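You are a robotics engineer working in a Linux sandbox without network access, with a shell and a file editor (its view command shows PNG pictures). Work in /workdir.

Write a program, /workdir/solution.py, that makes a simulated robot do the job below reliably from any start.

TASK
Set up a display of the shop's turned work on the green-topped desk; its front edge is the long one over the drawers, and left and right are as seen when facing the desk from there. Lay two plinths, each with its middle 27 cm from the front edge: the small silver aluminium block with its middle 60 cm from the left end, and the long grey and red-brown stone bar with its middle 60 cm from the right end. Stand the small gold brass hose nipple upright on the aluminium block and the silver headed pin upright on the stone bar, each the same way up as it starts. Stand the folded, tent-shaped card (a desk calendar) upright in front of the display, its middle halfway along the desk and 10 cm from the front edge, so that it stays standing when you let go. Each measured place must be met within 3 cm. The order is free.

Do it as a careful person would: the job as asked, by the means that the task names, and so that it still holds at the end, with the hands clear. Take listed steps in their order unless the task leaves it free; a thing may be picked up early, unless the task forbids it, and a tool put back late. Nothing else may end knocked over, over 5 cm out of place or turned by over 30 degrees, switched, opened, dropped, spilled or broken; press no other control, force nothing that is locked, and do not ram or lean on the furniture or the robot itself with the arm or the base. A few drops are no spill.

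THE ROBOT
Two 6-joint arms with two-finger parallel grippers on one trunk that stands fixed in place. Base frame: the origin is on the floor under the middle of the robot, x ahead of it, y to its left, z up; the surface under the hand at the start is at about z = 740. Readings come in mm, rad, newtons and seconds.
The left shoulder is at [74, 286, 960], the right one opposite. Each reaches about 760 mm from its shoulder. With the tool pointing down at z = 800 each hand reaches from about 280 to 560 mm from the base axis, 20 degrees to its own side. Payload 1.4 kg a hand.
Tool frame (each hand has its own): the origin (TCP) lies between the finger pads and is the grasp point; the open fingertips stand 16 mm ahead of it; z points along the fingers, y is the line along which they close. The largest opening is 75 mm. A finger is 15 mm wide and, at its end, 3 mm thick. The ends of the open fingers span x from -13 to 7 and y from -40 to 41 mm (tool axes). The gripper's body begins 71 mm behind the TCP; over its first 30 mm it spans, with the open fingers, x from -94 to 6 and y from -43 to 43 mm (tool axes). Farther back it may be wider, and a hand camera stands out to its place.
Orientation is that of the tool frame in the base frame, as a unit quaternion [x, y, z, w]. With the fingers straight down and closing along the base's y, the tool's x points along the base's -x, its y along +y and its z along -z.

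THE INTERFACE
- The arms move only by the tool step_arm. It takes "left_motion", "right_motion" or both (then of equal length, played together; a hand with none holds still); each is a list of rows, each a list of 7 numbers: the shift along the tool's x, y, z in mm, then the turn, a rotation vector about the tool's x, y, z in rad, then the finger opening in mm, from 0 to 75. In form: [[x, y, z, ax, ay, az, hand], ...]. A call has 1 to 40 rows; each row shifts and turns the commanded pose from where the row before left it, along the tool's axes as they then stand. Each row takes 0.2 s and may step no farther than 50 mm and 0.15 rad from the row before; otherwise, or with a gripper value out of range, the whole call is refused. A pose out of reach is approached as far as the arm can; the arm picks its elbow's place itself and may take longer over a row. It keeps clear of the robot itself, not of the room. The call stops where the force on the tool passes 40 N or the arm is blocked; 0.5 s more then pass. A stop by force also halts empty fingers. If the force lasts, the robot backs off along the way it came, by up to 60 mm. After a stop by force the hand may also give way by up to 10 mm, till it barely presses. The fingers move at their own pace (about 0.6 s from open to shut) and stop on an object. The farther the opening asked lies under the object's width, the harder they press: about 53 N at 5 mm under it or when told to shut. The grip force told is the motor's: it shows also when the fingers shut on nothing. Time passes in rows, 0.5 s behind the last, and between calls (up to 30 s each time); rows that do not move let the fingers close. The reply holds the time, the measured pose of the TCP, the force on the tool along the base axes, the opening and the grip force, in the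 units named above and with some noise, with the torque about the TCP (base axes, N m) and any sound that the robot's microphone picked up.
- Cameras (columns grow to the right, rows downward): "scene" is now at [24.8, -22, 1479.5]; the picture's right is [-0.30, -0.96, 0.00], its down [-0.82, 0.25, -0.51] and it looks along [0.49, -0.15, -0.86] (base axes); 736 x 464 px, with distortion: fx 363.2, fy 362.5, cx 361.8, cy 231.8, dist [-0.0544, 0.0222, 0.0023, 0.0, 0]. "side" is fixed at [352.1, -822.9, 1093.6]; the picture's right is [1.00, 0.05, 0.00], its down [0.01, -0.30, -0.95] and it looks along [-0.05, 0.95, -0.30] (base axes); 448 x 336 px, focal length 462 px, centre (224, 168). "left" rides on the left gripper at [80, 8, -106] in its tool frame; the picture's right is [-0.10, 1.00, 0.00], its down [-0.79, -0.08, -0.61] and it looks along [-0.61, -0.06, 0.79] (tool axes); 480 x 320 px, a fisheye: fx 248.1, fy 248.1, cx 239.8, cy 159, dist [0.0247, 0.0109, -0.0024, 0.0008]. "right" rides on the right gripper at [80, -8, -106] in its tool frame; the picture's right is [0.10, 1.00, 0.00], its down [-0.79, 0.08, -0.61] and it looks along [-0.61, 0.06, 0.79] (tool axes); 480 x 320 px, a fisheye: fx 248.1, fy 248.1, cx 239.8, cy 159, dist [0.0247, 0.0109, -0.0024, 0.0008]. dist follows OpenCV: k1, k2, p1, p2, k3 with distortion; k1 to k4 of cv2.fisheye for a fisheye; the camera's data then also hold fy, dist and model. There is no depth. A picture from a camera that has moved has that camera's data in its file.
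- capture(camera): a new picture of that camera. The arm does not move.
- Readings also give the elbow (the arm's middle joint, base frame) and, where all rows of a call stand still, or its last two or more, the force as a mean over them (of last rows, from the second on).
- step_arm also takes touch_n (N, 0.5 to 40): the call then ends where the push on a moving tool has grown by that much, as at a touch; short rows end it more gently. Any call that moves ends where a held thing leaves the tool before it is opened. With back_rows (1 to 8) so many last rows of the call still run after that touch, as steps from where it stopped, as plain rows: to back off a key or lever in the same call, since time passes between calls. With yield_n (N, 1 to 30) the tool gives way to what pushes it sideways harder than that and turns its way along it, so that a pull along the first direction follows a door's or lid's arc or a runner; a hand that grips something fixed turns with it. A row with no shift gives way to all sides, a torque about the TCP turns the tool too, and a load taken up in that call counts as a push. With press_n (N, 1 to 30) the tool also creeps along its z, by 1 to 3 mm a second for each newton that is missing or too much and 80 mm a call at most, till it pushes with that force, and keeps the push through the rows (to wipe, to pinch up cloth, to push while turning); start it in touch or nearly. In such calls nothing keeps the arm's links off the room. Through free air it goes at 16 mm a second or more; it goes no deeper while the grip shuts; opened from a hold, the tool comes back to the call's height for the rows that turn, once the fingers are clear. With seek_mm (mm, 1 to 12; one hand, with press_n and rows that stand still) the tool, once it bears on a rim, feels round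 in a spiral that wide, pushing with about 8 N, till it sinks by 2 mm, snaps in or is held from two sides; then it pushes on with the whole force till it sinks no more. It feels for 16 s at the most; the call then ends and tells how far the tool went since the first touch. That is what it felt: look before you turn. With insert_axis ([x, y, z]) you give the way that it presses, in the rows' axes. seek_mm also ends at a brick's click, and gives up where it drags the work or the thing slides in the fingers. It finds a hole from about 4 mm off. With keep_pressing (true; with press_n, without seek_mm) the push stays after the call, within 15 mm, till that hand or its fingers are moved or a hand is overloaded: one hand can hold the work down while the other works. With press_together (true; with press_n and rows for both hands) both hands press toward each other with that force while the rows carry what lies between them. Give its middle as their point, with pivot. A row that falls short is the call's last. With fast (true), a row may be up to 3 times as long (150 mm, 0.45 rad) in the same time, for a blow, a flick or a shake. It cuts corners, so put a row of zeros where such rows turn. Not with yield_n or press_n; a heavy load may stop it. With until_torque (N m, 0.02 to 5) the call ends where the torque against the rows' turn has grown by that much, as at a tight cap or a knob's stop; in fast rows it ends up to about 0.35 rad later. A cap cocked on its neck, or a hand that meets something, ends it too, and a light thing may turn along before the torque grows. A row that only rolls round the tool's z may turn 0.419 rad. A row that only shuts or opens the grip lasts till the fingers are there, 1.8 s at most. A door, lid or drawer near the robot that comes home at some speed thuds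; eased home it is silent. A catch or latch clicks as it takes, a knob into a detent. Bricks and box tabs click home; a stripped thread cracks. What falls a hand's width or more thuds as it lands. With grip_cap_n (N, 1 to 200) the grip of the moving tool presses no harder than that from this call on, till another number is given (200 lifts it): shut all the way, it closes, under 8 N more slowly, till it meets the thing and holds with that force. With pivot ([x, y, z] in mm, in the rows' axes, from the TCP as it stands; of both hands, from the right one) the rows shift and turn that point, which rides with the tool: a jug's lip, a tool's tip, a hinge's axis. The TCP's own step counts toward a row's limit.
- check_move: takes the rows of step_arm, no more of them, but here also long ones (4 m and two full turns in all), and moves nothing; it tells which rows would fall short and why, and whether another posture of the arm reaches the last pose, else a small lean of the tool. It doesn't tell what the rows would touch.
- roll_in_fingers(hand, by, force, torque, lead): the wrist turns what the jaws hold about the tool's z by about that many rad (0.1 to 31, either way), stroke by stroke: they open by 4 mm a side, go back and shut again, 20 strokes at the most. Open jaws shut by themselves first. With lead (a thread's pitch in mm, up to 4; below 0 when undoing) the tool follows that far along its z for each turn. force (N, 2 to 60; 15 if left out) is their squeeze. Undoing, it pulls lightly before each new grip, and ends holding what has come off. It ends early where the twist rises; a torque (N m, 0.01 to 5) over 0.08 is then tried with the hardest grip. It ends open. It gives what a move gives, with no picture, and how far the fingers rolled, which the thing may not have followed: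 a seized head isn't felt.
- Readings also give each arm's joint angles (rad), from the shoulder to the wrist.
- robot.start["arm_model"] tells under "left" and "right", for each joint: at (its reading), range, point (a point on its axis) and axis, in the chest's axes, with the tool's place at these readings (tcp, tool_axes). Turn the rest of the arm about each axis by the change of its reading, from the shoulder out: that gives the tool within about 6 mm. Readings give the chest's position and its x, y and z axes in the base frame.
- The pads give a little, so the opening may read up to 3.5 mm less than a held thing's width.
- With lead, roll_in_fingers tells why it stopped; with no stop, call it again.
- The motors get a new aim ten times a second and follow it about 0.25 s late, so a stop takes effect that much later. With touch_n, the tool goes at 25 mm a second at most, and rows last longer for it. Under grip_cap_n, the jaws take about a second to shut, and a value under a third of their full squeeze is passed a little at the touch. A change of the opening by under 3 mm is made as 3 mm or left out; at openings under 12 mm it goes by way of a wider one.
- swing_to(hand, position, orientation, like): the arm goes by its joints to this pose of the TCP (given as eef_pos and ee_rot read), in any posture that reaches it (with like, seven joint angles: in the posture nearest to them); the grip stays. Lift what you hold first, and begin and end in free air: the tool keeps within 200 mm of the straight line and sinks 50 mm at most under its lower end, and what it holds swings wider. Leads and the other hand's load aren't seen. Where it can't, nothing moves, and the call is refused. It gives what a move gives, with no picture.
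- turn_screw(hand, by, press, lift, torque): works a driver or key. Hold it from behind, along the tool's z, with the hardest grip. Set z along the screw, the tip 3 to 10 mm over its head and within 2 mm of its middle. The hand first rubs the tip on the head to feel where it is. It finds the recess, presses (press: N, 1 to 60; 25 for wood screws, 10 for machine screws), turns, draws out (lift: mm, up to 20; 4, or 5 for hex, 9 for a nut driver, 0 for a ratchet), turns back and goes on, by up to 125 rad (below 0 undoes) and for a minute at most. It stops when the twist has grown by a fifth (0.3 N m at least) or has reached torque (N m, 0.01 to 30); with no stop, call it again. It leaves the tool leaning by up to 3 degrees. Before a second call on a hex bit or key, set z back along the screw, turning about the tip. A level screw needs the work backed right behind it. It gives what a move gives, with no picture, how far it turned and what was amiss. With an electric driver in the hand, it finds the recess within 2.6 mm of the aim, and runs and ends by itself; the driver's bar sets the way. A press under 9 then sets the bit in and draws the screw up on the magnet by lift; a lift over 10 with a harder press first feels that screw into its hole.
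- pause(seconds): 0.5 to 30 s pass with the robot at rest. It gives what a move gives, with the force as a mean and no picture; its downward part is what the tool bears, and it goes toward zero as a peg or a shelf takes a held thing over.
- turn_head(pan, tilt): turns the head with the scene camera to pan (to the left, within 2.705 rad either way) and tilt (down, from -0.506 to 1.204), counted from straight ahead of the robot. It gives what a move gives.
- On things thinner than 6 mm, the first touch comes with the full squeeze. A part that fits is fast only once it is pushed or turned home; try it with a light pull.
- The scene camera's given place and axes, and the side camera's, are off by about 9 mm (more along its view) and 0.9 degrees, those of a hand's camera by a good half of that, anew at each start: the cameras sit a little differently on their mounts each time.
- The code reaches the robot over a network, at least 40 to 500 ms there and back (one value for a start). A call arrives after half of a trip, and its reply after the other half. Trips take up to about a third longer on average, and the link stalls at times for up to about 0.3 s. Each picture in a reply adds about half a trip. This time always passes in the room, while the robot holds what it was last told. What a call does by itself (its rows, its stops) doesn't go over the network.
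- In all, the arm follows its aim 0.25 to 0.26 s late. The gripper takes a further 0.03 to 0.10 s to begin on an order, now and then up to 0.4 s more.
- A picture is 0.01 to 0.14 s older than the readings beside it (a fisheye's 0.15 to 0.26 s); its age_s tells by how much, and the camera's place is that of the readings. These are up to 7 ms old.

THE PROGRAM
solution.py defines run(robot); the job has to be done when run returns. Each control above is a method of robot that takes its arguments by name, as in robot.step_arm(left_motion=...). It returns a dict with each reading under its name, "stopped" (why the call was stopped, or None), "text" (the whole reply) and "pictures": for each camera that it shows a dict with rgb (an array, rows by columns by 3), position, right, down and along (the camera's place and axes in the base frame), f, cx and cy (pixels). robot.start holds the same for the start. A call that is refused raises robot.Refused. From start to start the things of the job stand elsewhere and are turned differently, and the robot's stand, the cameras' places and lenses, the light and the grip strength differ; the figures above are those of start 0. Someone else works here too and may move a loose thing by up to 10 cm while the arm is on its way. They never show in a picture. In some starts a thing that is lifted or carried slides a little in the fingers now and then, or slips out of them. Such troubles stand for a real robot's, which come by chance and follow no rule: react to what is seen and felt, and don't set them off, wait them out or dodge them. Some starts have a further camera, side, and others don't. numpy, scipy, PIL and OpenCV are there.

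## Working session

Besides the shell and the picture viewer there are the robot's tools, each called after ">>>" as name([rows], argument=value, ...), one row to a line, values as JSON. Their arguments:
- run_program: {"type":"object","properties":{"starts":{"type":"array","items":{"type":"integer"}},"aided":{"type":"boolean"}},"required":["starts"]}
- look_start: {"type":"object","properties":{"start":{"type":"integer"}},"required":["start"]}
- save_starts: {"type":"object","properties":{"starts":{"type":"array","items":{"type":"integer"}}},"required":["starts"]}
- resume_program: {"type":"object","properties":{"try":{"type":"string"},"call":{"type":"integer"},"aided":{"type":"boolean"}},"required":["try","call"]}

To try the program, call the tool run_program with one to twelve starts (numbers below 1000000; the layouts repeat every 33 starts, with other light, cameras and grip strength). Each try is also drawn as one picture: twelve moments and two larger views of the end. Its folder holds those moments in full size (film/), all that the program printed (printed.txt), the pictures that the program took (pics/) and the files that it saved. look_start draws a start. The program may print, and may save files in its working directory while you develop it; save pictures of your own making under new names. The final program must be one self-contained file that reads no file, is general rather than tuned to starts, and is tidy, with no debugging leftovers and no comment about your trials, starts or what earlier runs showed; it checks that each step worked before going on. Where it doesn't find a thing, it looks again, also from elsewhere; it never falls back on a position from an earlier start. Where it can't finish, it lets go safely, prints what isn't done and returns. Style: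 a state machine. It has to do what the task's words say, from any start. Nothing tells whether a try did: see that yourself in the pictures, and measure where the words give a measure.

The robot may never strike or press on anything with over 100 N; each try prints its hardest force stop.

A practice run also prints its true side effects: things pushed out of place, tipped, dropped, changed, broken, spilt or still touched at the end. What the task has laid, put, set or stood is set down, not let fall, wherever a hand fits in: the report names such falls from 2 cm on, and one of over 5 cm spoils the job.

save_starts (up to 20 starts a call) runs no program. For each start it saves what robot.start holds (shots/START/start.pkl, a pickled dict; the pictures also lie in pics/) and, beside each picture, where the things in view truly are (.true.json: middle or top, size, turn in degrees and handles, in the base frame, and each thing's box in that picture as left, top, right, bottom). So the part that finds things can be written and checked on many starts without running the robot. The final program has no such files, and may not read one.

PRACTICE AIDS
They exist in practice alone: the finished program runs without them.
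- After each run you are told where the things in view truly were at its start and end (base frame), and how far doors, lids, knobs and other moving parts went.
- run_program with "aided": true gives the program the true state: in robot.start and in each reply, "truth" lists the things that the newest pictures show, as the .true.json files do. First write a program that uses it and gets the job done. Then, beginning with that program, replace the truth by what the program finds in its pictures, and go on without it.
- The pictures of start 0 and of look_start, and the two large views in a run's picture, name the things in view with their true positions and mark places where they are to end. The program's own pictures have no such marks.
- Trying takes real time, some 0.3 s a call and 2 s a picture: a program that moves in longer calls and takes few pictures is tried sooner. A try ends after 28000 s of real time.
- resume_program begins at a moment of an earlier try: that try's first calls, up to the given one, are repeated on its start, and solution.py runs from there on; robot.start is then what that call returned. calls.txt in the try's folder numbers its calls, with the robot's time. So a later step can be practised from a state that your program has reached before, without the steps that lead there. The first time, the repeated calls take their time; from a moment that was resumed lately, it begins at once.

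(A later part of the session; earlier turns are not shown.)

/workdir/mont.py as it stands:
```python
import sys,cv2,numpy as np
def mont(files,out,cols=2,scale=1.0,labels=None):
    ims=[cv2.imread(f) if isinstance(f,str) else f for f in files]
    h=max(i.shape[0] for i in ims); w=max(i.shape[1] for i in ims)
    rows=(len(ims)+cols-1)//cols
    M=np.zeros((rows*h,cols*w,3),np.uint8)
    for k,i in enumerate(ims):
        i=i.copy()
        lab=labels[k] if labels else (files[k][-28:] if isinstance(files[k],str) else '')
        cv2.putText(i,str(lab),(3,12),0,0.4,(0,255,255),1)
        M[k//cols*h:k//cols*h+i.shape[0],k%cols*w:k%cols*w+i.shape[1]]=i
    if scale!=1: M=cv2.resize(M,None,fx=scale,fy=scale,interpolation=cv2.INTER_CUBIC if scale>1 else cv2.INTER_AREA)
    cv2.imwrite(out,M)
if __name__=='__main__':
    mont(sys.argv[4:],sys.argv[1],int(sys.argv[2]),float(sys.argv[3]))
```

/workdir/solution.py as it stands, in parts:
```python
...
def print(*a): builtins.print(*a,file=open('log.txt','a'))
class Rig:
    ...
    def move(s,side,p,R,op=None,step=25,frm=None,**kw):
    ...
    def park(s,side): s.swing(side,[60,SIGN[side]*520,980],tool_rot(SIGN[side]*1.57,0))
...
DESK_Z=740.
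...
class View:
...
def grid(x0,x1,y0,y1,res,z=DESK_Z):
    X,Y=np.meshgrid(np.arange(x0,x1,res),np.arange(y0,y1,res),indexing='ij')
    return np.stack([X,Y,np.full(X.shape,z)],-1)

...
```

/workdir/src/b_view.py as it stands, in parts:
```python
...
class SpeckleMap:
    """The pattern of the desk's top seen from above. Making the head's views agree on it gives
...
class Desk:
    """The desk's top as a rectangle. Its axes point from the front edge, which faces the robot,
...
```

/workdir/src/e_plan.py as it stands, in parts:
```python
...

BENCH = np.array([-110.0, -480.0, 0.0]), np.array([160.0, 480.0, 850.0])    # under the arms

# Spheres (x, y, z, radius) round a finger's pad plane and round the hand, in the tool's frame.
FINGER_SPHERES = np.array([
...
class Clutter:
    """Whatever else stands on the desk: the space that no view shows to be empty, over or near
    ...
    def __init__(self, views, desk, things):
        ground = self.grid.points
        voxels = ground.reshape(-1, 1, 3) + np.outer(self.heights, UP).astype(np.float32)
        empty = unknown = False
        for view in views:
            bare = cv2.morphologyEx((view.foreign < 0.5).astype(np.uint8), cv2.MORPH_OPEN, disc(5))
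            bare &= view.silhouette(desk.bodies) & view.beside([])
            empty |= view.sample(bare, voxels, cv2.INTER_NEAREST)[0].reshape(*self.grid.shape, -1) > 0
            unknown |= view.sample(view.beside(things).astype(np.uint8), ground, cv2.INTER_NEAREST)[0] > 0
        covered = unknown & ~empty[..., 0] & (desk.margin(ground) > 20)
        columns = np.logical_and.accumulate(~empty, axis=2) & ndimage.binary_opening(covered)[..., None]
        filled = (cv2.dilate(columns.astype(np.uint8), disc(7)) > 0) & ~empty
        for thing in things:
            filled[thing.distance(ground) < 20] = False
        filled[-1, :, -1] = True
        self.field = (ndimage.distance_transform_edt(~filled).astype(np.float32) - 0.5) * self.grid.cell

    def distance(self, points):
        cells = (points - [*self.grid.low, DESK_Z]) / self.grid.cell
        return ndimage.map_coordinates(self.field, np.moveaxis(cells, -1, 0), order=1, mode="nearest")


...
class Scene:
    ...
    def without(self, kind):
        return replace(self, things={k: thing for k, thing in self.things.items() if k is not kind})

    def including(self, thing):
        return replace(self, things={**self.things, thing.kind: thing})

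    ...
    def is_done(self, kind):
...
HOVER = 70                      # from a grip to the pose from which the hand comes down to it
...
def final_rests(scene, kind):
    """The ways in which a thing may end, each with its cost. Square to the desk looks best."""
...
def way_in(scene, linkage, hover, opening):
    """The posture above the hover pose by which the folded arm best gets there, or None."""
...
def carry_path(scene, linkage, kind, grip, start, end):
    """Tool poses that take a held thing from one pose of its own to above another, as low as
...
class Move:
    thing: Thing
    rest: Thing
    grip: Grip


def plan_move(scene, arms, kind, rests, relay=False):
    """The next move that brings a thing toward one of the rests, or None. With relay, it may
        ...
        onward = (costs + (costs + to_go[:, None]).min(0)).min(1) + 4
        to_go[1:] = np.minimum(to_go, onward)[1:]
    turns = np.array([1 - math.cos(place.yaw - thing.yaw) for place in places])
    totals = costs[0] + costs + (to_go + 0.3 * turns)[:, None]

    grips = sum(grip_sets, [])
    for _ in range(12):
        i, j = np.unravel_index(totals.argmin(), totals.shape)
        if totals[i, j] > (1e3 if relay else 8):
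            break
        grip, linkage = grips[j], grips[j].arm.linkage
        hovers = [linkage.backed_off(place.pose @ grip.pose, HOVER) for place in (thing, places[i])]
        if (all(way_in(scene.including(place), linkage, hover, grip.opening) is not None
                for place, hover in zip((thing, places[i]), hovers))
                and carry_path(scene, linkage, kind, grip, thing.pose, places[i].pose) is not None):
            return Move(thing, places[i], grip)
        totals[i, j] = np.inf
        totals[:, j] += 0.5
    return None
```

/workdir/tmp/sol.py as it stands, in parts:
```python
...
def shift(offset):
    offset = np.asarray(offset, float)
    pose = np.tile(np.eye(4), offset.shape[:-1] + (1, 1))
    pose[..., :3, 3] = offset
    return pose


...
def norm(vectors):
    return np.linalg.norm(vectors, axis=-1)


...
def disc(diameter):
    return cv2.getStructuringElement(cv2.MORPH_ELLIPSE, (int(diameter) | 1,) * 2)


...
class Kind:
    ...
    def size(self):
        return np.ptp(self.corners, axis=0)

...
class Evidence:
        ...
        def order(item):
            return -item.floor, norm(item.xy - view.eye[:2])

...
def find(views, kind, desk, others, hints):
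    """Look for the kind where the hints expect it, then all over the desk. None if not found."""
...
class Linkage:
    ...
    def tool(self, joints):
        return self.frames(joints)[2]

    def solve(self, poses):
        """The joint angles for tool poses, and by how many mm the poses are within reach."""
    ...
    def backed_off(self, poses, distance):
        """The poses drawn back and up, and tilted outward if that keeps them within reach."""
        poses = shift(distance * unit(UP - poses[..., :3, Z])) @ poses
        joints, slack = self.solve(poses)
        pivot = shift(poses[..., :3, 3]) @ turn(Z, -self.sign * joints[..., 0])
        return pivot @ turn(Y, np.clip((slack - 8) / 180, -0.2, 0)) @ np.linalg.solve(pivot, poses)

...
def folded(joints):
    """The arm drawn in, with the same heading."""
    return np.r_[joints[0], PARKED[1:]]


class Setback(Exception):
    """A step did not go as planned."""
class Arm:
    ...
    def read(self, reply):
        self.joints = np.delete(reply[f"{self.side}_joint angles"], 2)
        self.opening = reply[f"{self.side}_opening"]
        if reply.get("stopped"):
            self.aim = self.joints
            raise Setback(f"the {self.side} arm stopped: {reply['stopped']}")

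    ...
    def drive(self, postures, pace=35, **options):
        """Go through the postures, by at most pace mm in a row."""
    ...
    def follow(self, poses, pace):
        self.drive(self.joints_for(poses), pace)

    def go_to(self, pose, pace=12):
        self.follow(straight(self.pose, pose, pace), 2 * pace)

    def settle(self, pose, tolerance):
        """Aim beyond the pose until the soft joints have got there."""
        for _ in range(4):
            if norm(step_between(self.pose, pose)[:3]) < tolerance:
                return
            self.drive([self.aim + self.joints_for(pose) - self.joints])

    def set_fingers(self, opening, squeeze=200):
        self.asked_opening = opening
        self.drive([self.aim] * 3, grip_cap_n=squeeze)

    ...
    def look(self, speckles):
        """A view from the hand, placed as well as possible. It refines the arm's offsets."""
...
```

View /workdir/tmp/a.png

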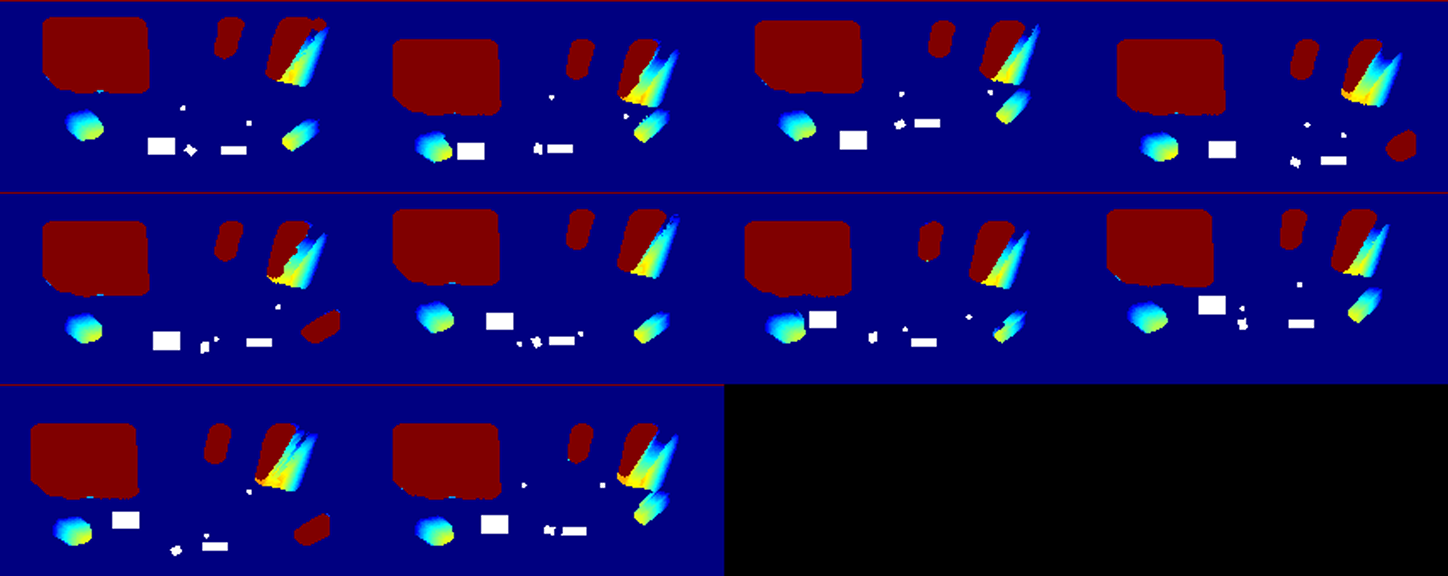

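```bash
cd /workdir; python - <<'E'
s=open('/workdir/src/e_plan.py').read()
a=s.index('        filled = (cv2.dilate'); b=s.index('    def distance(self, points):')
s=s[:a]+'''        columns[-1, 0, -1] = True
        overhangs = (cv2.dilate(columns.astype(np.uint8), disc(7)) > 0) & ~empty
        apart = np.all([thing.distance(ground) > 15 for thing in things], axis=0)[..., None]
        firm, doubtful = (ndimage.distance_transform_edt(~(filled & apart)) for filled in (columns, overhangs))
        self.field = (np.minimum(firm, (firm + doubtful) / 2 + 0.5) - 0.5) * self.grid.cell

'''+s[b:]
s=s.replace('''    grip: Grip

''','''    grip: Grip
    cost: float

''').replace("return Move(thing, places[i], grip)","return Move(thing, places[i], grip, totals[i, j])").replace("if totals[i, j] > (1e3 if relay else 8):","if np.isinf(totals[i, j]):")
s=s.replace("# under the arms\n","# under the arms\nHEAD = np.array([25.0, 0.0, 1480.0])\n")
open('/workdir/src/e_plan.py','w').write(s)
E
cat > src/f_job.py <<'E'
# ---------------------------------------------------------------- the job

class State(Enum):
    MAP = auto()
    SURVEY = auto()
    SEARCH = auto()
    PLAN = auto()
    APPROACH = auto()
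    GRASP = auto()
    CARRY = auto()
    SET_DOWN = auto()
    WITHDRAW = auto()
    RECOVER = auto()
    FINISHED = auto()


HEAD_POSES = ((0.6, 0.9), (0.0, 0.7), (-0.6, 0.9), (0.0, 1.05))     # pan, tilt
MOST_MOVES = 20
MOST_SETBACKS = 14


class Job:
    """The state machine. Each state is a method that returns the next state."""

    def __init__(self, robot):
        self.robot = robot
        self.arms = [Arm(robot, side) for side in ("left", "right")]
        self.arm = self.arms[0]
        self.speckles = self.desk = self.scene = self.move = None
        self.head_views, self.hand_views = [], []
        self.hints = {}         # where each kind was last seen or left
        self.held = None        # the tool's pose in the frame of the thing that it holds
        self.order = list(KINDS)
        self.moves = self.setbacks = 0

    def run(self):
        state = State.MAP
        while state is not State.FINISHED:
            try:
                state = getattr(self, state.name.lower())()
            except (Setback, self.robot.Refused) as setback:
                print(f"{state.name}: {setback}")
                self.setbacks += 1
                state = State.RECOVER if self.setbacks < MOST_SETBACKS + 3 else State.FINISHED
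        undone = [kind.name for kind in KINDS if not (self.scene and self.scene.is_done(kind))]
        print("Not seen in its place: " + ", ".join(undone) if undone else "The display is set up.")

    def look_round(self):
        self.head_views = []
        for pan, tilt in HEAD_POSES:
            self.robot.turn_head(pan=pan, tilt=tilt)
            view = View(self.robot.capture(camera="scene")["pictures"]["scene"])
            if self.speckles:
                view.pose = view.told @ self.speckles.mount
            self.head_views.append(view)

    def map(self):
        """Fold the arms out of sight, then map and measure the desk."""
        for self.arm in self.arms:
            self.arm.park()
        self.look_round()
        self.speckles = SpeckleMap(self.head_views)
        self.desk = Desk(self.head_views)
        return self.take_stock()

    def survey(self):
        self.look_round()
        self.hand_views = []
        return self.take_stock()

    def take_stock(self):
        """Find every thing in the present views, the large ones first."""
        views, things = self.head_views + self.hand_views, {}
        for kind in (CALENDAR, STONE, BLOCK, NIPPLE, PIN):
            hints = [self.hints[kind]] if kind in self.hints else []
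            thing = find(views, kind, self.desk, list(things.values()), hints)
            if thing:
                things[kind] = self.hints[kind] = thing
        self.scene = Scene(self.desk, Clutter(views, self.desk, things.values()), things)
        return State.PLAN

    def search(self):
        return State.FINISHED

    def plan(self):
        """Choose the easiest move that brings the display nearer to its end."""
        scene = self.scene
        if all(map(scene.is_done, KINDS)) or self.moves >= MOST_MOVES or self.setbacks >= MOST_SETBACKS:
            return State.FINISHED
        due = [kind for kind in self.order if kind in scene.things and not scene.is_done(kind)
               and (not kind.is_turned or scene.is_done(kind.plinth))]
        for relay, limit in ((False, 7), (True, np.inf)):
            moves = [plan_move(scene, self.arms, kind, final_rests(scene, kind), relay) for kind in due]
            moves = [move for move in moves if move and move.cost < limit]
            if moves:
                self.move = min(moves, key=lambda move: move.cost + self.order.index(move.thing.kind) ** 2 / 4)
                self.arm, self.moves = self.move.grip.arm, self.moves + 1
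                return State.APPROACH
        return State.SEARCH

    def see_again(self, thing, views):
        """The thing as the newest view and the ones before it place it. It must still be there."""
        others = self.scene.others(thing.kind)
        seen = fit(views[-1:], thing, others, 15, swing=0.3)
        if seen.score < CREDIBLE or norm(seen.xy - thing.xy) > 12:
            raise Setback(f"the {thing.kind.name} is not where it was")
        return fit([view for view in views if view.located][-3:], seen, others, 6, swing=0.1)

    def approach(self):
        """Bring the open fingers round the thing in stages, with a look before each."""
        arm, thing, grip = self.arm, self.move.thing, self.move.grip
        hover = arm.linkage.backed_off(thing.pose @ grip.pose, HOVER)
        above = way_in(self.scene, arm.linkage, hover, grip.opening) - arm.offsets[:6]
        arm.asked_opening = grip.opening
        arm.drive([folded(above), above])
        views = [self.head_views[-1], arm.look(self.speckles)]
        for distance in (HOVER, HOVER / 2, 0):
            pose = thing.pose @ grip.pose
            pose = arm.linkage.backed_off(pose, distance) if distance else pose
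            arm.go_to(pose)
            arm.settle(pose, 2 + distance / 20)
            views.append(arm.look(self.speckles))
            thing = self.see_again(thing, views)
        arm.settle(thing.pose @ grip.pose, 2.5)
        self.move = replace(self.move, thing=thing)
        return State.GRASP

    def check_hold(self):
        if not -5 < self.arm.opening - self.move.grip.width < 6:
            raise Setback(f"the fingers are {self.arm.opening:.0f} mm apart on the {self.move.thing.kind.name}")

    def grasp(self):
        self.arm.set_fingers(0, self.move.thing.kind.squeeze)
        self.check_hold()
        self.held = self.move.grip.pose
        return State.CARRY

    def carry(self):
        arm, kind, rest = self.arm, self.move.thing.kind, self.move.rest
        path = carry_path(self.scene.without(kind), arm.linkage, kind, self.move.grip, self.move.thing.pose, rest.pose)
        if path is None:
            raise Setback(f"there is no free way for the {kind.name}")
        arm.go_to(path[0], pace=8)
        arm.settle(path[0], 3)
        arm.look(self.speckles)
        for stretch in np.array_split(path[1:], 2):
            arm.follow(stretch, 20)
            arm.look(self.speckles)
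            self.check_hold()
        return State.SET_DOWN

    def set_down(self):
        arm, pose = self.arm, self.move.rest.pose @ self.held
        arm.go_to(shift(8 * UP) @ pose, pace=6)
        arm.settle(shift(8 * UP) @ pose, 2.5)
        self.lower()
        self.hints[self.move.rest.kind] = self.move.rest
        arm.look(self.speckles)
        arm.set_fingers(self.move.grip.opening)
        self.held = None
        return State.WITHDRAW

    def lower(self):
        """Sink in small steps until the hand stops following, then take the load off."""
        arm = self.arm
        start, aim = arm.pose[Z, 3], arm.linkage.tool(arm.aim)
        for depth in range(4, 40, 3):
            arm.drive([arm.linkage.solve(shift(-depth * UP) @ aim)[0]], pace=3)
            if depth - (start - arm.pose[Z, 3]) > 7:
                arm.drive([arm.linkage.solve(shift((5 - depth) * UP) @ aim)[0]])
                return
        raise Setback("nothing bears the load")

    def withdraw(self):
        arm = self.arm
        hover = arm.linkage.backed_off(arm.pose, HOVER)
        arm.go_to(hover)
        arm.look(self.speckles)
        above = way_in(self.scene.including(self.hints[self.move.thing.kind]), arm.linkage, hover, arm.opening)
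        arm.park([] if above is None else [above - arm.offsets[:6]])
        return State.SURVEY

    def recover(self):
        if self.held is not None and self.arm.opening > 5:
            self.lower()
        self.held = None
        self.arm.set_fingers(self.move.grip.opening)
        return State.WITHDRAW


def run(robot):
    Job(robot).run()
E
cat > exp/devtail.py <<'E'


import pickle as _pickle, time as _time, traceback as _tb
_TN = {BLOCK:'aluminium block',STONE:'oil stone',NIPPLE:'hose nipple',PIN:'headed pin',CALENDAR:'desk calendar'}
np.set_printoptions(precision=1, suppress=True, linewidth=200)
def _log(*a): print(*a, file=open('log.txt', 'a'))
class _Spy:
    def __init__(s, robot):
        s._r = robot; s.start = robot.start; s.Refused = robot.Refused; s.log = []; s.T = {}; s.r = robot.start; s.tag = ''; s.drives = []; s.upd(robot.start)
    def upd(s, r):
        for t in r.get('truth') or []:
            o = s.T.get(t['name'])
            if o and 'centre' in t and t['name'] not in ('ring binder','pen','pencil') and (norm(np.subtract(o['centre'], t['centre'])) > 1.5 or abs(o.get('tilt',0)-t.get('tilt',0)) > 1):
                _log('      TRUE', t['name'], t['centre'], 'yaw', t.get('yaw'), 'tilt', t.get('tilt'), t.get('foot_top_z'))
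            s.T[t['name']] = t
        if 'time' in r: s.r = {k: v for k, v in r.items() if k not in ('pictures', 'truth')}
        for l in r.get('text', '').split('\n'):
            if any(w in l for w in ('sound', 'hear', 'thud', 'short')): _log('      TEXT', l)
        if r.get('stopped'): _log('      STOPPED', r['stopped'])
        return r
    def __getattr__(s, name):
        def call(**kw):
            r = s.upd(getattr(s._r, name)(**kw))
            if name == 'capture': s.log.append(dict(cam=kw['camera'], tag=s.tag, pic=r['pictures'][kw['camera']], r=s.r, T=dict(s.T)))
            return r
        return call
def run(robot):
    spy = _Spy(robot); job = Job(spy); t0 = _time.time()
    def wrap(owner, name, after=None, before=None):
        f = owner[name] if isinstance(owner, dict) else getattr(owner, name)
        def g(*a, **k):
            if before: before(*a, **k)
            r = f(*a, **k)
            if after: after(r, *a, **k)
            return r
        owner.__setitem__(name, g) if isinstance(owner, dict) else setattr(owner, name, g)
    def brief(t):
        if t is None: return 'None'
        c = spy.T.get(_TN[t.kind], {}).get('centre')
        return f"{t.kind.name.split()[-1]} {t.xy.round()} yaw{np.degrees(t.yaw):.0f}{' FALLEN' * t.fallen}{' up' * int(t.floor > DESK_Z)} s{t.score:.2f}" + (f" err{(t.xy - c[:2]).round(1)}" if c else '')
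    for st in State:
        if st is not State.FINISHED:
            def b(st=st): spy.tag = st.name.lower(); _log(st.name, f"t={spy.r['time']:.0f} real={_time.time()-t0:.0f}")
            wrap(job, st.name.lower(), before=b)
    def planned(r):
        if r is State.APPROACH:
            m = job.move; P = m.thing.pose @ m.grip.pose
            _log('  MOVE', brief(m.thing), '->', m.rest.xy.round(), f"yaw{np.degrees(m.rest.yaw):.0f}{' FALLEN' * m.rest.fallen} {m.grip.arm.side} lean{np.degrees(np.arcsin(-P[2,0])):.0f} op{m.grip.opening} cost{m.cost:.1f}")
    wrap(job, 'plan', planned)
    wrap(job, 'take_stock', lambda r: _log('  STOCK', ' | '.join(brief(job.scene.things.get(k)) for k in KINDS)))
    def fitted(r, views, *a, **k):
        if spy.tag not in ('map', 'survey', 'search'): _log('    fit', len(views), brief(r))
    wrap(globals(), 'fit', fitted)
    for arm in job.arms:
        def looked(v, *a, arm=arm):
            spy.log[-1].update(pose=v.pose, located=v.located, tool=arm.pose, mount=arm.mount, held=job.held, kind=job.move and job.move.thing.kind.name)
            x = ''
            if job.move and _TN[job.move.thing.kind] in spy.T and (job.held is not None):
                k = job.move.thing.kind; c = np.array(spy.T[_TN[k]]['centre'])
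                x = f"held err(world) {(c - (arm.pose @ np.linalg.inv(job.held) @ [0, 0, k.size[Z] / 2, 1])[:3]).round(1)}"
            _log('    look', len(spy.log) - 1, 'ok' if v.located else 'NOT LOCATED', arm.pose[:3, 3].round(), 'op', arm.opening, 'mount', (arm.mount - arm.told_mount)[:3, 3].round(1), x)
        wrap(arm, 'look', looked)
        def driven(r, *a, arm=arm, **k):
            spy.drives.append((arm.side, spy.tag, arm.aim, arm.joints))
            _log('        drive', arm.pose[:3, 3].round(1), 'lag', (arm.linkage.tool(arm.joints) - arm.linkage.tool(arm.aim))[:3, 3].round(1), 'F', spy.r[arm.side + '_contact_force'], 'op', arm.opening)
        wrap(arm, 'drive', driven)
    _init = Setback.__init__
    Setback.__init__ = lambda s, *a: (_init(s, *a), _log('  SETBACK', *a))[0]
    try: job.run()
    except Exception: _log(_tb.format_exc()); print('CRASH')
    finally: _pickle.dump(spy.log, open('log.pkl', 'wb')); _pickle.dump(spy.drives, open('drives.pkl', 'wb'))
E
cat > build.sh <<'E'
#!/bin/bash
cd /workdir; cat src/?_*.py > solution.py; [ "$1" = dev ] && cat exp/devtail.py >> solution.py; python -m py_compile solution.py; wc -l solution.py
E
chmod +x build.sh; ./build.sh dev; df -h /workdir | tail -1
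```

```text
1415 solution.py
/dev/vda        252G  1.8G   80G   3% /
```

>>> run_program(starts=[9], aided=true)

```text
start 9: the program ran to its end; ended at 415 s after 285 calls; force stops 0; side effects: none; picture: runs/007_start9/film.png
truly, at the start (base frame, mm): aluminium block middle [363.0, -32.0, 750.0], turned 80.0 degrees; order desk top top [530.0, 0.0, 740.0], turned -90.0 degrees; oil stone middle [359.0, -150.0, 754.0], turned 90.0 degrees; hose nipple middle [577.0, 89.0, 755.0], turned 21.0 degrees; headed pin middle [575.0, -282.0, 760.0], turned -136.0 degrees; desk calendar middle [390.0, 225.0, 805.0], turned 90.0 degrees; order desk first drawer middle [381.0, 225.0, 623.0], slid to 0.0 (shut 0.0, open 335.0); order desk second drawer middle [381.0, -225.0, 623.0], slid to 0.0 (shut 0.0, open 335.0); ring binder middle [680.0, 264.0, 899.0], turned -90.0 degrees; mug middle [456.0, -500.0, 787.0], turned -50.0 degrees; hole punch lever middle [350.0, 498.0, 798.0], turned to -0.0 degrees (shut 0.0, open 16.0); ring binder middle [680.0, 344.0, 899.0], turned -90.0 degrees; pencil middle [703.0, -144.0, 829.0], turned -29.0 degrees; pen middle [706.0, -175.0, 815.0], turned 29.0 degrees; hole punch middle [360.0, 500.0, 759.0], turned -78.0 degrees
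truly, at the end (base frame, mm): aluminium block middle [476.0, 97.0, 750.0], turned 90.0 degrees; order desk top top [530.0, 0.0, 740.0], turned -90.0 degrees; oil stone middle [444.0, -98.0, 754.0], turned 91.0 degrees; hose nipple middle [473.0, 94.0, 775.0], turned 55.0 degrees; headed pin middle [479.0, -95.0, 760.0], turned -146.0 degrees; desk calendar middle [305.0, -3.0, 805.0], turned 91.0 degrees; hole punch lever middle [350.0, 498.0, 798.0], turned to -0.0 degrees (shut 0.0, open 16.0); hole punch middle [360.0, 500.0, 759.0], turned -78.0 degrees; mug middle [456.0, -500.0, 787.0], turned -50.0 degrees
truly, parts that move: order desk first drawer slides from 0 (shut) to 335 (open) mm: 0 at the start, 0 to 0 on the way, 0 at the end; order desk second drawer slides from 0 (shut) to 335 (open) mm: 0 at the start, 0 to 0 on the way, 0 at the end; hole punch lever turns from 0 (shut) to 16 (open) degrees: -0 at the start, -0 to -0 on the way, -0 at the end; desk phone zero key slides from 0 (shut) to 2 (open) mm: -0 at the start, -0 to -0 on the way, -0 at the end
GRASP: the fingers are 23 mm apart on the hose nipple
GRASP: the fingers are 23 mm apart on the hose nipple
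Not seen in its place: stone bar, headed pin
```

```bash
cd /workdir; grep -v "drive" runs/007_start9/log.txt | cut -c1-230 | head -150
```

```text
MAP t=0 real=0
  STOCK block [363. -31.] yaw76 s0.78 err[-0.3  0.7] | bar [ 359. -149.] yaw-90 s0.80 err[-0.4  1.3] | nipple [577.  89.] yaw11 s0.86 err[0.3 0.3] | pin [ 574. -282.] yaw0 s0.59 err[-1.  0.] | calendar [391. 225.] yaw-90 s0.80 err
PLAN t=18 real=37
  MOVE block [363. -31.] yaw76 s0.78 err[-0.3  0.7] -> [475. 100.] yaw90 left lean0 op64 cost1.4
APPROACH t=18 real=40
    look 4 ok [356. -29. 907.] op 64.0 mount [ 4.1 -2.4 -2.2] 
    look 5 ok [361. -31. 834.] op 64.0 mount [ 4.  -2.2 -2.1] 
    fit 1 block [363. -33.] yaw81 s0.59 err[ 0.4 -1.3]
    fit 3 block [363. -32.] yaw78 s0.66 err[0.4 0. ]
    look 6 ok [363. -32. 795.] op 64.0 mount [ 4.1 -2.2 -2.2] 
    fit 1 block [363. -31.] yaw81 s0.62 err[0.4 0.7]
    fit 3 block [363. -31.] yaw81 s0.62 err[0.4 0.7]
    look 7 ok [364. -30. 757.] op 64.0 mount [ 4.2 -2.3 -2.3] 
    fit 1 block [363. -31.] yaw81 s0.60 err[0.4 0.7]
    fit 3 block [363. -31.] yaw81 s0.60 err[0.4 0.7]
GRASP t=46 real=89
CARRY t=48 real=92
      TRUE aluminium block [361.0, -27.0, 752.0] yaw 81.0 tilt 1 [742.0, 763.0]
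      TRUE aluminium block [365.0, -33.0, 767.0] yaw 81.0 tilt 0 [756.0, 777.0]
    look 8 ok [365. -32. 778.] op 37.2 mount [ 4.2 -2.3 -2.3] held err(world) [ 0.1 -1.3 -0.5]
      TRUE aluminium block [413.0, 32.0, 759.0] yaw 85.0 tilt 1 [748.0, 769.0]
    look 9 ok [414.  34. 770.] op 37.2 mount [ 4.2 -2.3 -2.3] held err(world) [-0.9 -2.2 -0.5]
      TRUE aluminium block [472.0, 96.0, 768.0] yaw 90.0 tilt 1 [758.0, 778.0]
    look 10 ok [472.  98. 780.] op 37.2 mount [ 4.2 -2.3 -2.3] held err(world) [-0.4 -2.  -0.6]
SET_DOWN t=57 real=117
      TRUE aluminium block [472.0, 96.0, 759.0] yaw 90.0 tilt 1 [748.0, 769.0]
      TRUE aluminium block [474.0, 97.0, 757.0] yaw 90.0 tilt 1 [747.0, 767.0]
      TRUE aluminium block [476.0, 96.0, 755.0] yaw 90.0 tilt 1 [745.0, 766.0]
      TRUE aluminium block [476.0, 96.0, 750.0] yaw 90.0 tilt 1 [740.0, 761.0]
    look 11 ok [477.  99. 762.] op 37.2 mount [ 4.2 -2.3 -2.3] held err(world) [-0.8 -1.4 -1. ]
WITHDRAW t=67 real=143
    look 12 ok [472. 102. 824.] op 64.2 mount [ 4.1 -2.3 -2.1] 
SURVEY t=77 real=160
  STOCK block [475.  97.] yaw88 s0.75 err[-1.4  0.1] | bar [ 359. -149.] yaw-90 s0.78 err[-0.4  1.3] | nipple [578.  89.] yaw7 s0.87 err[1.  0.3] | pin [ 574. -283.] yaw0 s0.61 err[-1.  -0.7] | calendar [391. 226.] yaw-90 s0.80 er
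PLAN t=84 real=176
  MOVE bar [ 359. -149.] yaw-90 s0.78 err[-0.4  1.3] -> [476. -98.] yaw270 right lean0 op66 cost1.5
APPROACH t=84 real=178
    look 17 ok [ 346. -148.  891.] op 66.0 mount [-0.4 -5.6 -4.3] 
    look 18 ok [ 357. -148.  833.] op 66.0 mount [-0.4 -5.7 -4.5] 
    fit 1 bar [ 359. -151.] yaw-91 s0.60 err[ 0.3 -0.6]
    fit 3 bar [ 359. -150.] yaw-90 s0.65 err[-0.4  0.1]
    look 19 ok [ 359. -152.  795.] op 66.0 mount [-0.3 -5.7 -4.6] 
    fit 1 bar [ 359. -150.] yaw-90 s0.48 err[0.3 0.1]
    fit 3 bar [ 359. -151.] yaw-90 s0.57 err[ 0.3 -0.6]
    look 20 ok [ 359. -152.  763.] op 66.0 mount [-0.3 -5.7 -4.4] 
    fit 1 bar [ 359. -150.] yaw-91 s0.57 err[0.3 0.1]
    fit 3 bar [ 359. -150.] yaw-90 s0.55 err[0.3 0.1]
GRASP t=103 real=211
CARRY t=105 real=215
      TRUE oil stone [354.0, -153.0, 759.0] yaw 90.0 tilt 2 [743.0, 774.0]
      TRUE oil stone [360.0, -148.0, 769.0] yaw 90.0 tilt 0 [755.0, 784.0]
    look 21 ok [ 359. -149.  778.] op 39.9 mount [-0.3 -5.7 -4.4] held err(world) [ 0.6  1.4 -0.3]
      TRUE oil stone [413.0, -121.0, 766.0] yaw 90.0 tilt 1 [751.0, 780.0]
    look 22 ok [ 413. -122.  775.] op 39.9 mount [-0.3 -5.7 -4.4] held err(world) [0.1 1.1 0.4]
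      TRUE oil stone [472.0, -98.0, 765.0] yaw 90.0 tilt 1 [751.0, 780.0]
    look 23 ok [473. -99. 774.] op 39.9 mount [-0.3 -5.7 -4.4] held err(world) [-0.4  0.8  0.3]
SET_DOWN t=114 real=245
      TRUE oil stone [474.0, -97.0, 760.0] yaw 90.0 tilt 1 [746.0, 775.0]
      TRUE oil stone [473.0, -99.0, 759.0] yaw 89.0 tilt 1 [744.0, 774.0]
      TRUE oil stone [475.0, -99.0, 757.0] yaw 90.0 tilt 1 [742.0, 771.0]
      TRUE oil stone [472.0, -101.0, 758.0] yaw 90.0 tilt 1 [742.0, 773.0]
      TRUE oil stone [475.0, -99.0, 761.0] yaw 90.0 tilt 1 [746.0, 775.0]
      TRUE oil stone [478.0, -97.0, 760.0] yaw 90.0 tilt 0 [746.0, 775.0]
    look 24 ok [478. -99. 768.] op 39.9 mount [-0.3 -5.7 -4.4] held err(world) [-0.2  0.6 -0.2]
      TRUE oil stone [477.0, -97.0, 754.0] yaw 88.0 tilt 0 [740.0, 768.0]
WITHDRAW t=125 real=275
    look 25 ok [ 475. -101.  830.] op 65.9 mount [-0.3 -5.7 -4.4] 
SURVEY t=135 real=291
  STOCK block [475.  98.] yaw90 s0.75 err[-0.7  0.8] | bar [476. -96.] yaw268 s0.72 err[-0.6  0.9] | nipple [578.  89.] yaw3 s0.87 err[1.  0.3] | pin [ 574. -281.] yaw0 s0.59 err[-1.   1.3] | calendar [391. 225.] yaw-90 s0.79 err[
PLAN t=142 real=308
  MOVE nipple [578.  89.] yaw3 s0.87 err[1.  0.3] -> [475.  98.] yaw15 left lean24 op42 cost1.9
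APPROACH t=142 real=310
    look 30 ok [ 520.  111. 1025.] op 42.2 mount [ 4.1 -2.4 -2.3] 
    look 31 ok [563.  93. 834.] op 42.2 mount [ 4.2 -2.4 -2.3] 
    fit 1 nipple [577.  89.] yaw-8 s0.84 err[0.3 0.3]
    fit 3 nipple [577.  89.] yaw-8 s0.82 err[0.3 0.3]
    look 32 ok [566.  93. 799.] op 42.2 mount [ 4.2 -2.4 -2.3] 
    fit 1 nipple [577.  89.] yaw-15 s0.80 err[ 0.3 -0.4]
    fit 3 nipple [577.  89.] yaw-15 s0.81 err[0.3 0.3]
    look 33 ok [573.  92. 763.] op 42.2 mount [ 4.2 -2.4 -2.3] 
    fit 1 nipple [579.  89.] yaw-23 s0.81 err[ 1.7 -0.4]
    fit 3 nipple [578.  89.] yaw-19 s0.80 err[1.  0.3]
GRASP t=168 real=350
  SETBACK the fingers are 23 mm apart on the hose nipple
RECOVER t=170 real=353
WITHDRAW t=171 real=355
    look 34 ok [560.  97. 826.] op 41.9 mount [ 4.3 -2.4 -2.4] 
SURVEY t=181 real=371
  STOCK block [475.  97.] yaw90 s0.75 err[-1.4  0.1] | bar [476. -96.] yaw268 s0.74 err[-0.6  0.9] | nipple [577.  89.] yaw3 s0.87 err[ 0.6 -0.4] | pin [ 573. -282.] yaw0 s0.60 err[-1.7 -0.1] | calendar [391. 225.] yaw-89 s0.78 er
PLAN t=188 real=387
  MOVE nipple [577.  89.] yaw3 s0.87 err[ 0.6 -0.4] -> [475.  97.] yaw15 left lean24 op42 cost1.9
APPROACH t=188 real=389
    look 39 ok [ 519.  110. 1023.] op 41.9 mount [ 4.3 -2.4 -2.6] 
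    look 40 ok [559.  92. 841.] op 41.9 mount [ 4.3 -2.4 -2.7] 
    fit 1 nipple [577.  89.] yaw-12 s0.85 err[ 1.3 -0.4]
    fit 3 nipple [577.  89.] yaw-8 s0.83 err[ 1.3 -0.4]
    look 41 ok [566.  92. 799.] op 41.9 mount [ 4.3 -2.4 -2.6] 
    fit 1 nipple [577.  89.] yaw-11 s0.84 err[ 0.6 -0.4]
    fit 3 nipple [577.  89.] yaw-11 s0.84 err[ 1.3 -0.4]
    look 42 ok [576.  89. 770.] op 41.9 mount [ 4.4 -2.4 -2.6] 
    fit 1 nipple [577.  88.] yaw-15 s0.83 err[ 1.3 -1.1]
    fit 3 nipple [577.  89.] yaw-11 s0.83 err[ 1.3 -0.4]
GRASP t=214 real=432
  SETBACK the fingers are 23 mm apart on the hose nipple
RECOVER t=215 real=435
WITHDRAW t=217 real=437
    look 43 ok [560.  95. 825.] op 42.1 mount [ 4.4 -2.5 -2.6] 
SURVEY t=227 real=453
  STOCK block [475.  97.] yaw90 s0.73 err[-0.7  0.1] | bar [477. -97.] yaw268 s0.71 err[0.1 0.2] | nipple [578.  89.] yaw7 s0.84 err[2.  0.6] | pin [ 574. -281.] yaw0 s0.59 err[-1.   1.2] | calendar [391. 225.] yaw-89 s0.80 err[1.
PLAN t=234 real=470
  MOVE nipple [578.  89.] yaw7 s0.84 err[2.  0.6] -> [475.  97.] yaw15 left lean24 op42 cost1.9
APPROACH t=234 real=472
    look 48 ok [548.  95. 925.] op 42.1 mount [ 4.4 -2.5 -2.6] 
    look 49 ok [560.  90. 840.] op 42.1 mount [ 4.4 -2.5 -2.7] 
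    fit 1 nipple [577.  88.] yaw-0 s0.86 err[ 0.7 -0.1]
    fit 3 nipple [576.  89.] yaw-0 s0.84 err[0.  0.6]
    look 50 ok [567.  90. 802.] op 42.1 mount [ 4.4 -2.5 -2.6] 
    fit 1 nipple [577.  88.] yaw-8 s0.83 err[ 1.4 -0.1]
    fit 3 nipple [577.  89.] yaw-4 s0.85 err[0.7 0.6]
    look 51 ok [576.  89. 768.] op 42.1 mount [ 4.4 -2.5 -2.6] 
    fit 1 nipple [577.  88.] yaw-4 s0.80 err[ 1.4 -0.1]
    fit 3 nipple [577.  88.] yaw-4 s0.83 err[ 1.4 -0.1]
GRASP t=254 real=507
CARRY t=256 real=510
      TRUE hose nipple [569.0, 91.0, 758.0] yaw 36.0 tilt 2 [743.0, 774.0]
      TRUE hose nipple [573.0, 90.0, 765.0] yaw 36.0 tilt 1 [749.0, 780.0]
      TRUE hose nipple [577.0, 88.0, 772.0] yaw 36.0 tilt 1 [757.0, 787.0]
    look 52 ok [576.  89. 784.] op 16.3 mount [ 4.4 -2.5 -2.6] held err(world) [-2.6  0.6 -1.1]
      TRUE hose nipple [518.0, 79.0, 761.0] yaw 45.0 tilt 2 [745.0, 776.0]
    look 53 ok [518.  79. 774.] op 16.3 mount [ 4.4 -2.5 -2.6] held err(world) [-2.6  0.8 -0.3]
      TRUE hose nipple [468.0, 95.0, 783.0] yaw 55.0 tilt 2 [767.0, 798.0]
    look 54 ok [468.  95. 796.] op 16.3 mount [ 4.4 -2.5 -2.6] held err(world) [-3.1 -0.4 -0.3]
SET_DOWN t=269 real=545
      TRUE hose nipple [471.0, 95.0, 782.0] yaw 55.0 tilt 1 [767.0, 797.0]
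      TRUE hose nipple [472.0, 95.0, 778.0] yaw 55.0 tilt 0 [763.0, 793.0]
      TRUE hose nipple [473.0, 94.0, 775.0] yaw 55.0 tilt 0 [760.0, 790.0]
    look 55 ok [472.  95. 788.] op 16.3 mount [ 4.4 -2.5 -2.6] held err(world) [-2.1 -1.  -0.6]
WITHDRAW t=279 real=568
    look 56 ok [456.  98. 847.] op 42.4 mount [ 4.4 -2.5 -2.6] 
SURVEY t=288 real=583
  STOCK block [476.  97.] yaw90 s0.60 err[0.  0.1] | bar [476. -96.] yaw268 s0.73 err[-0.6  0.9] | nipple [473.  95.] yaw8 up s0.87 err[0.3 1.1] | pin [ 574. -281.] yaw0 s0.60 err[-1.   0.5] | calendar [391. 225.] yaw-90 s0.80 err
PLAN t=295 real=599
  MOVE pin [ 574. -281.] yaw0 s0.60 err[-1.   0.5] -> [476. -96.] yaw0 right lean12 op40 cost1.3
APPROACH t=295 real=600
    look 61 ok [ 556. -284.  845.] op 39.9 mount [-0.4 -5.6 -4.4] 
    look 62 ok [ 566. -284.  838.] op 39.9 mount [-0.4 -5.6 -4.3] 
    fit 1 pin [ 575. -282.] yaw0 s0.69 err[-0.4 -0.2]
    fit 3 pin [ 575. -282.] yaw0 s0.64 err[-0.4 -0.2]
    look 63 ok [ 568. -284.  802.] op 39.9 mount [-0.4 -5.6 -4.3] 
    fit 1 pin [ 575. -282.] yaw0 s0.67 err[ 0.3 -0.2]
```

```bash
cd /workdir; grep -v "fit\|STOCK" runs/007_start9/log.txt | cut -c1-130 | sed -n 5,48p
```

```text
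  MOVE block [363. -31.] yaw76 s0.78 err[-0.3  0.7] -> [475. 100.] yaw90 left lean0 op64 cost1.4
APPROACH t=18 real=40
        drive [356.7 -25.8 909.2] lag [-1.4 -0.4  4.2] F [-8.1, 8.0, -1.9] op 64.0
    look 4 ok [356. -29. 907.] op 64.0 mount [ 4.1 -2.4 -2.2] 
        drive [359.1 -32.  834.7] lag [-3.6 -0.7  3.7] F [-2.2, 2.2, 0.1] op 64.0
    look 5 ok [361. -31. 834.] op 64.0 mount [ 4.  -2.2 -2.1] 
        drive [362.1 -33.9 803.1] lag [-1.3 -1.9  7.1] F [-3.9, 6.1, 0.9] op 64.0
        drive [363.3 -31.8 795.5] lag [-1.3 -1.8  6.6] F [-4.8, 5.2, 1.3] op 64.0
    look 6 ok [363. -32. 795.] op 64.0 mount [ 4.1 -2.2 -2.2] 
        drive [364.1 -35.3 769.2] lag [ 0.7 -4.   8.1] F [0.1, -2.0, 1.4] op 64.0
        drive [361.2 -29.6 757.1] lag [-1.4 -2.4  4.2] F [-1.4, -0.2, 0.8] op 64.0
        drive [362.9 -30.5 758.3] lag [-2.  -1.6  1.6] F [-3.8, 3.9, 1.1] op 64.0
        drive [363.  -30.4 758.4] lag [-2.4 -0.7 -1.1] F [-1.9, 1.8, -1.0] op 64.0
        drive [362.3 -31.2 758.1] lag [-3.5 -0.6 -4. ] F [6.1, -8.3, -0.7] op 64.0
    look 7 ok [364. -30. 757.] op 64.0 mount [ 4.2 -2.3 -2.3] 
        drive [363.1 -28.8 757.9] lag [-3.7  1.8 -7.1] F [-0.4, -0.3, -2.3] op 64.0
        drive [364.3 -30.7 762.1] lag [-2.8  2.4 -6. ] F [2.7, -2.6, -2.2] op 64.0
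GRASP t=46 real=89
        drive [364.6 -30.5 762.2] lag [-2.5  2.6 -5.9] F [3.1, -3.0, 0.0] op 37.2
CARRY t=48 real=92
      TRUE aluminium block [361.0, -27.0, 752.0] yaw 81.0 tilt 1 [742.0, 763.0]
        drive [361.4 -25.5 765.7] lag [ -1.9   5.7 -11.2] F [1.4, -1.6, -4.0] op 37.2
      TRUE aluminium block [365.0, -33.0, 767.0] yaw 81.0 tilt 0 [756.0, 777.0]
        drive [365.  -32.1 779.4] lag [-0.1  4.7 -9. ] F [7.0, -8.5, -3.4] op 37.2
    look 8 ok [365. -32. 778.] op 37.2 mount [ 4.2 -2.3 -2.3] held err(world) [ 0.1 -1.3 -0.5]
      TRUE aluminium block [413.0, 32.0, 759.0] yaw 85.0 tilt 1 [748.0, 769.0]
        drive [414.3  36.2 768.3] lag [-5.   2.  -8.6] F [3.0, -5.4, -3.0] op 37.2
    look 9 ok [414.  34. 770.] op 37.2 mount [ 4.2 -2.3 -2.3] held err(world) [-0.9 -2.2 -0.5]
      TRUE aluminium block [472.0, 96.0, 768.0] yaw 90.0 tilt 1 [758.0, 778.0]
        drive [473.1  98.2 778.2] lag [-2.2 -1.6  1.2] F [-5.5, 3.0, -1.1] op 37.2
    look 10 ok [472.  98. 780.] op 37.2 mount [ 4.2 -2.3 -2.3] held err(world) [-0.4 -2.  -0.6]
SET_DOWN t=57 real=117
      TRUE aluminium block [472.0, 96.0, 759.0] yaw 90.0 tilt 1 [748.0, 769.0]
        drive [472.4  97.7 770.7] lag [-2.9 -2.1  1.7] F [-6.0, 2.6, -0.3] op 37.2
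      TRUE aluminium block [474.0, 97.0, 757.0] yaw 90.0 tilt 1 [747.0, 767.0]
        drive [475.   98.5 769.3] lag [-3.1 -3.4  2. ] F [-6.2, 4.0, -0.7] op 37.2
      TRUE aluminium block [476.0, 96.0, 755.0] yaw 90.0 tilt 1 [745.0, 766.0]
        drive [477.1  98.4 767.3] lag [-1.  -3.5  3.9] F [-1.2, -0.2, -0.4] op 37.2
        drive [477.9  97.9 766.2] lag [-0.3 -4.   5.9] F [-0.7, -0.4, 1.0] op 37.2
      TRUE aluminium block [476.0, 96.0, 750.0] yaw 90.0 tilt 1 [740.0, 761.0]
        drive [477.1  98.4 762.3] lag [-1.1 -3.5  5. ] F [-1.1, 0.0, 1.3] op 37.2
        drive [477.1  98.4 762.3] lag [-1.1 -3.5  8. ] F [-3.2, 0.9, 2.2] op 37.2
        drive [477.5  98.1 762.3] lag [-0.7 -3.8 10.9] F [-3.2, 1.0, 2.4] op 37.2
        drive [477.1  98.4 762.3] lag [-1.1 -3.5  6. ] F [1.5, -1.9, 1.3] op 37.2
```

```bash
cd /workdir; grep -v "drive\|  fit" runs/007_start9/log.txt | sed -n '/t=295 real=600/,$p' | cut -c1-260 | grep -v "look.*mount \[[^]]*\] $" | sed 's/mount \[[^]]*\]//' | grep -v "TRUE desk"| head -50; cat > tmp/t2.py <<'E'
from dev import *
D=pickle.load(open('runs/007_start9/drives.pkl','rb'))
im=np.full((2*300,6*240,3),255,np.uint8)
for r,side in enumerate(('left','right')):
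    d=[x for x in D if x[0]==side]
    A=np.array([x[2] for x in d]); J=np.array([x[3] for x in d])
    for j in range(6):
        cx,cy=j*240+120,r*300+150
        cv2.line(im,(cx-115,cy),(cx+115,cy),(200,200,200)); cv2.line(im,(cx,cy-140),(cx,cy+140),(200,200,200))
        for t in (-.02,-.01,.01,.02): cv2.line(im,(cx-5,int(cy-t*5000)),(cx+5,int(cy-t*5000)),(0,0,0))
        for i in range(1,len(d)):
            dq=J[i,j]-J[i-1,j]; lag=A[i,j]-J[i,j]
            cv2.circle(im,(int(cx+np.arcsinh(dq/0.002)*15),int(cy-lag*5000)),2,(255,0,0) if d[i][1] in('approach','withdraw','map') else (0,0,255),-1)
cv2.imwrite('tmp/a.png',im)
E
python tmp/t2.py
```

```text
APPROACH t=295 real=600
GRASP t=312 real=633
CARRY t=314 real=636
      TRUE headed pin [569.0, -283.0, 765.0] yaw -136.0 tilt 2 [745.0, 786.0]
      TRUE headed pin [578.0, -283.0, 760.0] yaw -139.0 tilt 0 [740.0, 780.0]
    look 65 ok [ 576. -283.  791.] op 12.7  held err(world) [  0.   -0.3 -22.5]
      TRUE headed pin [536.0, -198.0, 760.0] yaw -140.0 tilt 2 [740.0, 781.0]
    look 66 ok [ 534. -197.  791.] op 12.7  held err(world) [  0.7  -0.7 -22.5]
      TRUE oil stone [452.0, -98.0, 754.0] yaw 92.0 tilt 0 [740.0, 768.0]
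      TRUE headed pin [484.0, -97.0, 777.0] yaw -144.0 tilt 3 [756.0, 798.0]
    look 67 ok [480. -97. 809.] op 12.4  held err(world) [  2.   -0.3 -22.9]
SET_DOWN t=328 real=674
      TRUE headed pin [483.0, -97.0, 771.0] yaw -144.0 tilt 4 [750.0, 792.0]
      TRUE oil stone [449.0, -98.0, 754.0] yaw 92.0 tilt 0 [740.0, 768.0]
      TRUE headed pin [481.0, -97.0, 771.0] yaw -145.0 tilt 5 [750.0, 792.0]
      TRUE oil stone [446.0, -98.0, 754.0] yaw 92.0 tilt 0 [740.0, 768.0]
      TRUE headed pin [478.0, -98.0, 772.0] yaw -145.0 tilt 4 [750.0, 793.0]
      TRUE oil stone [444.0, -98.0, 754.0] yaw 91.0 tilt 0 [740.0, 768.0]
      TRUE headed pin [476.0, -97.0, 773.0] yaw -145.0 tilt 4 [752.0, 794.0]
      TRUE headed pin [476.0, -95.0, 774.0] yaw -145.0 tilt 4 [753.0, 795.0]
      TRUE headed pin [476.0, -95.0, 771.0] yaw -145.0 tilt 4 [750.0, 792.0]
    look 68 ok [472. -96. 802.] op 12.5  held err(world) [  2.2   0.2 -22.7]
      TRUE headed pin [479.0, -95.0, 760.0] yaw -146.0 tilt 0 [740.0, 780.0]
WITHDRAW t=340 real=708
SURVEY t=349 real=723
  STOCK block [475.  97.] yaw90 s0.60 err[-0.7  0.1] | bar [443. -97.] yaw272 s0.70 err[-1.   1.2] | nipple [473.  95.] yaw15 up s0.89 err[0.3 1.1] | pin [460. -90.] yaw0 up s0.55 err[-18.8   4.9] | calendar [391. 225.] yaw-89 s0.79 err[1.5 0. ]
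PLAN t=356 real=739
  MOVE calendar [391. 225.] yaw-89 s0.79 err[1.5 0. ] -> [305.   0.] yaw270 left lean0 op49 cost0.9
APPROACH t=356 real=740
GRASP t=374 real=774
CARRY t=378 real=780
    look 78 ok [391. 226. 874.] op 24.3  held err(world) [-0.7 -2.3  3.3]
    look 79 ok [348. 116. 874.] op 24.3  held err(world) [ 0.1 -2.3  4.1]
    look 80 ok [305.   3. 874.] op 24.3  held err(world) [-0.5 -1.6  3.6]
SET_DOWN t=387 real=804
    look 81 ok [306.  -2. 857.] op 24.2  held err(world) [-0.8 -1.4  3.4]
WITHDRAW t=398 real=827
SURVEY t=407 real=842
  STOCK block [475.  97.] yaw90 s0.60 err[-0.7  0.1] | bar [443. -97.] yaw272 s0.72 err[-1.   1.2] | nipple [474.  94.] yaw15 up s0.86 err[1.  0.4] | pin [463. -92.] yaw-11 FALLEN up s0.58 err[-15.6   2.8] | calendar [307.  -3.] yaw270 s0.85 err[ 1.9 -0.1]
PLAN t=414 real=858
SEARCH t=414 real=858
```

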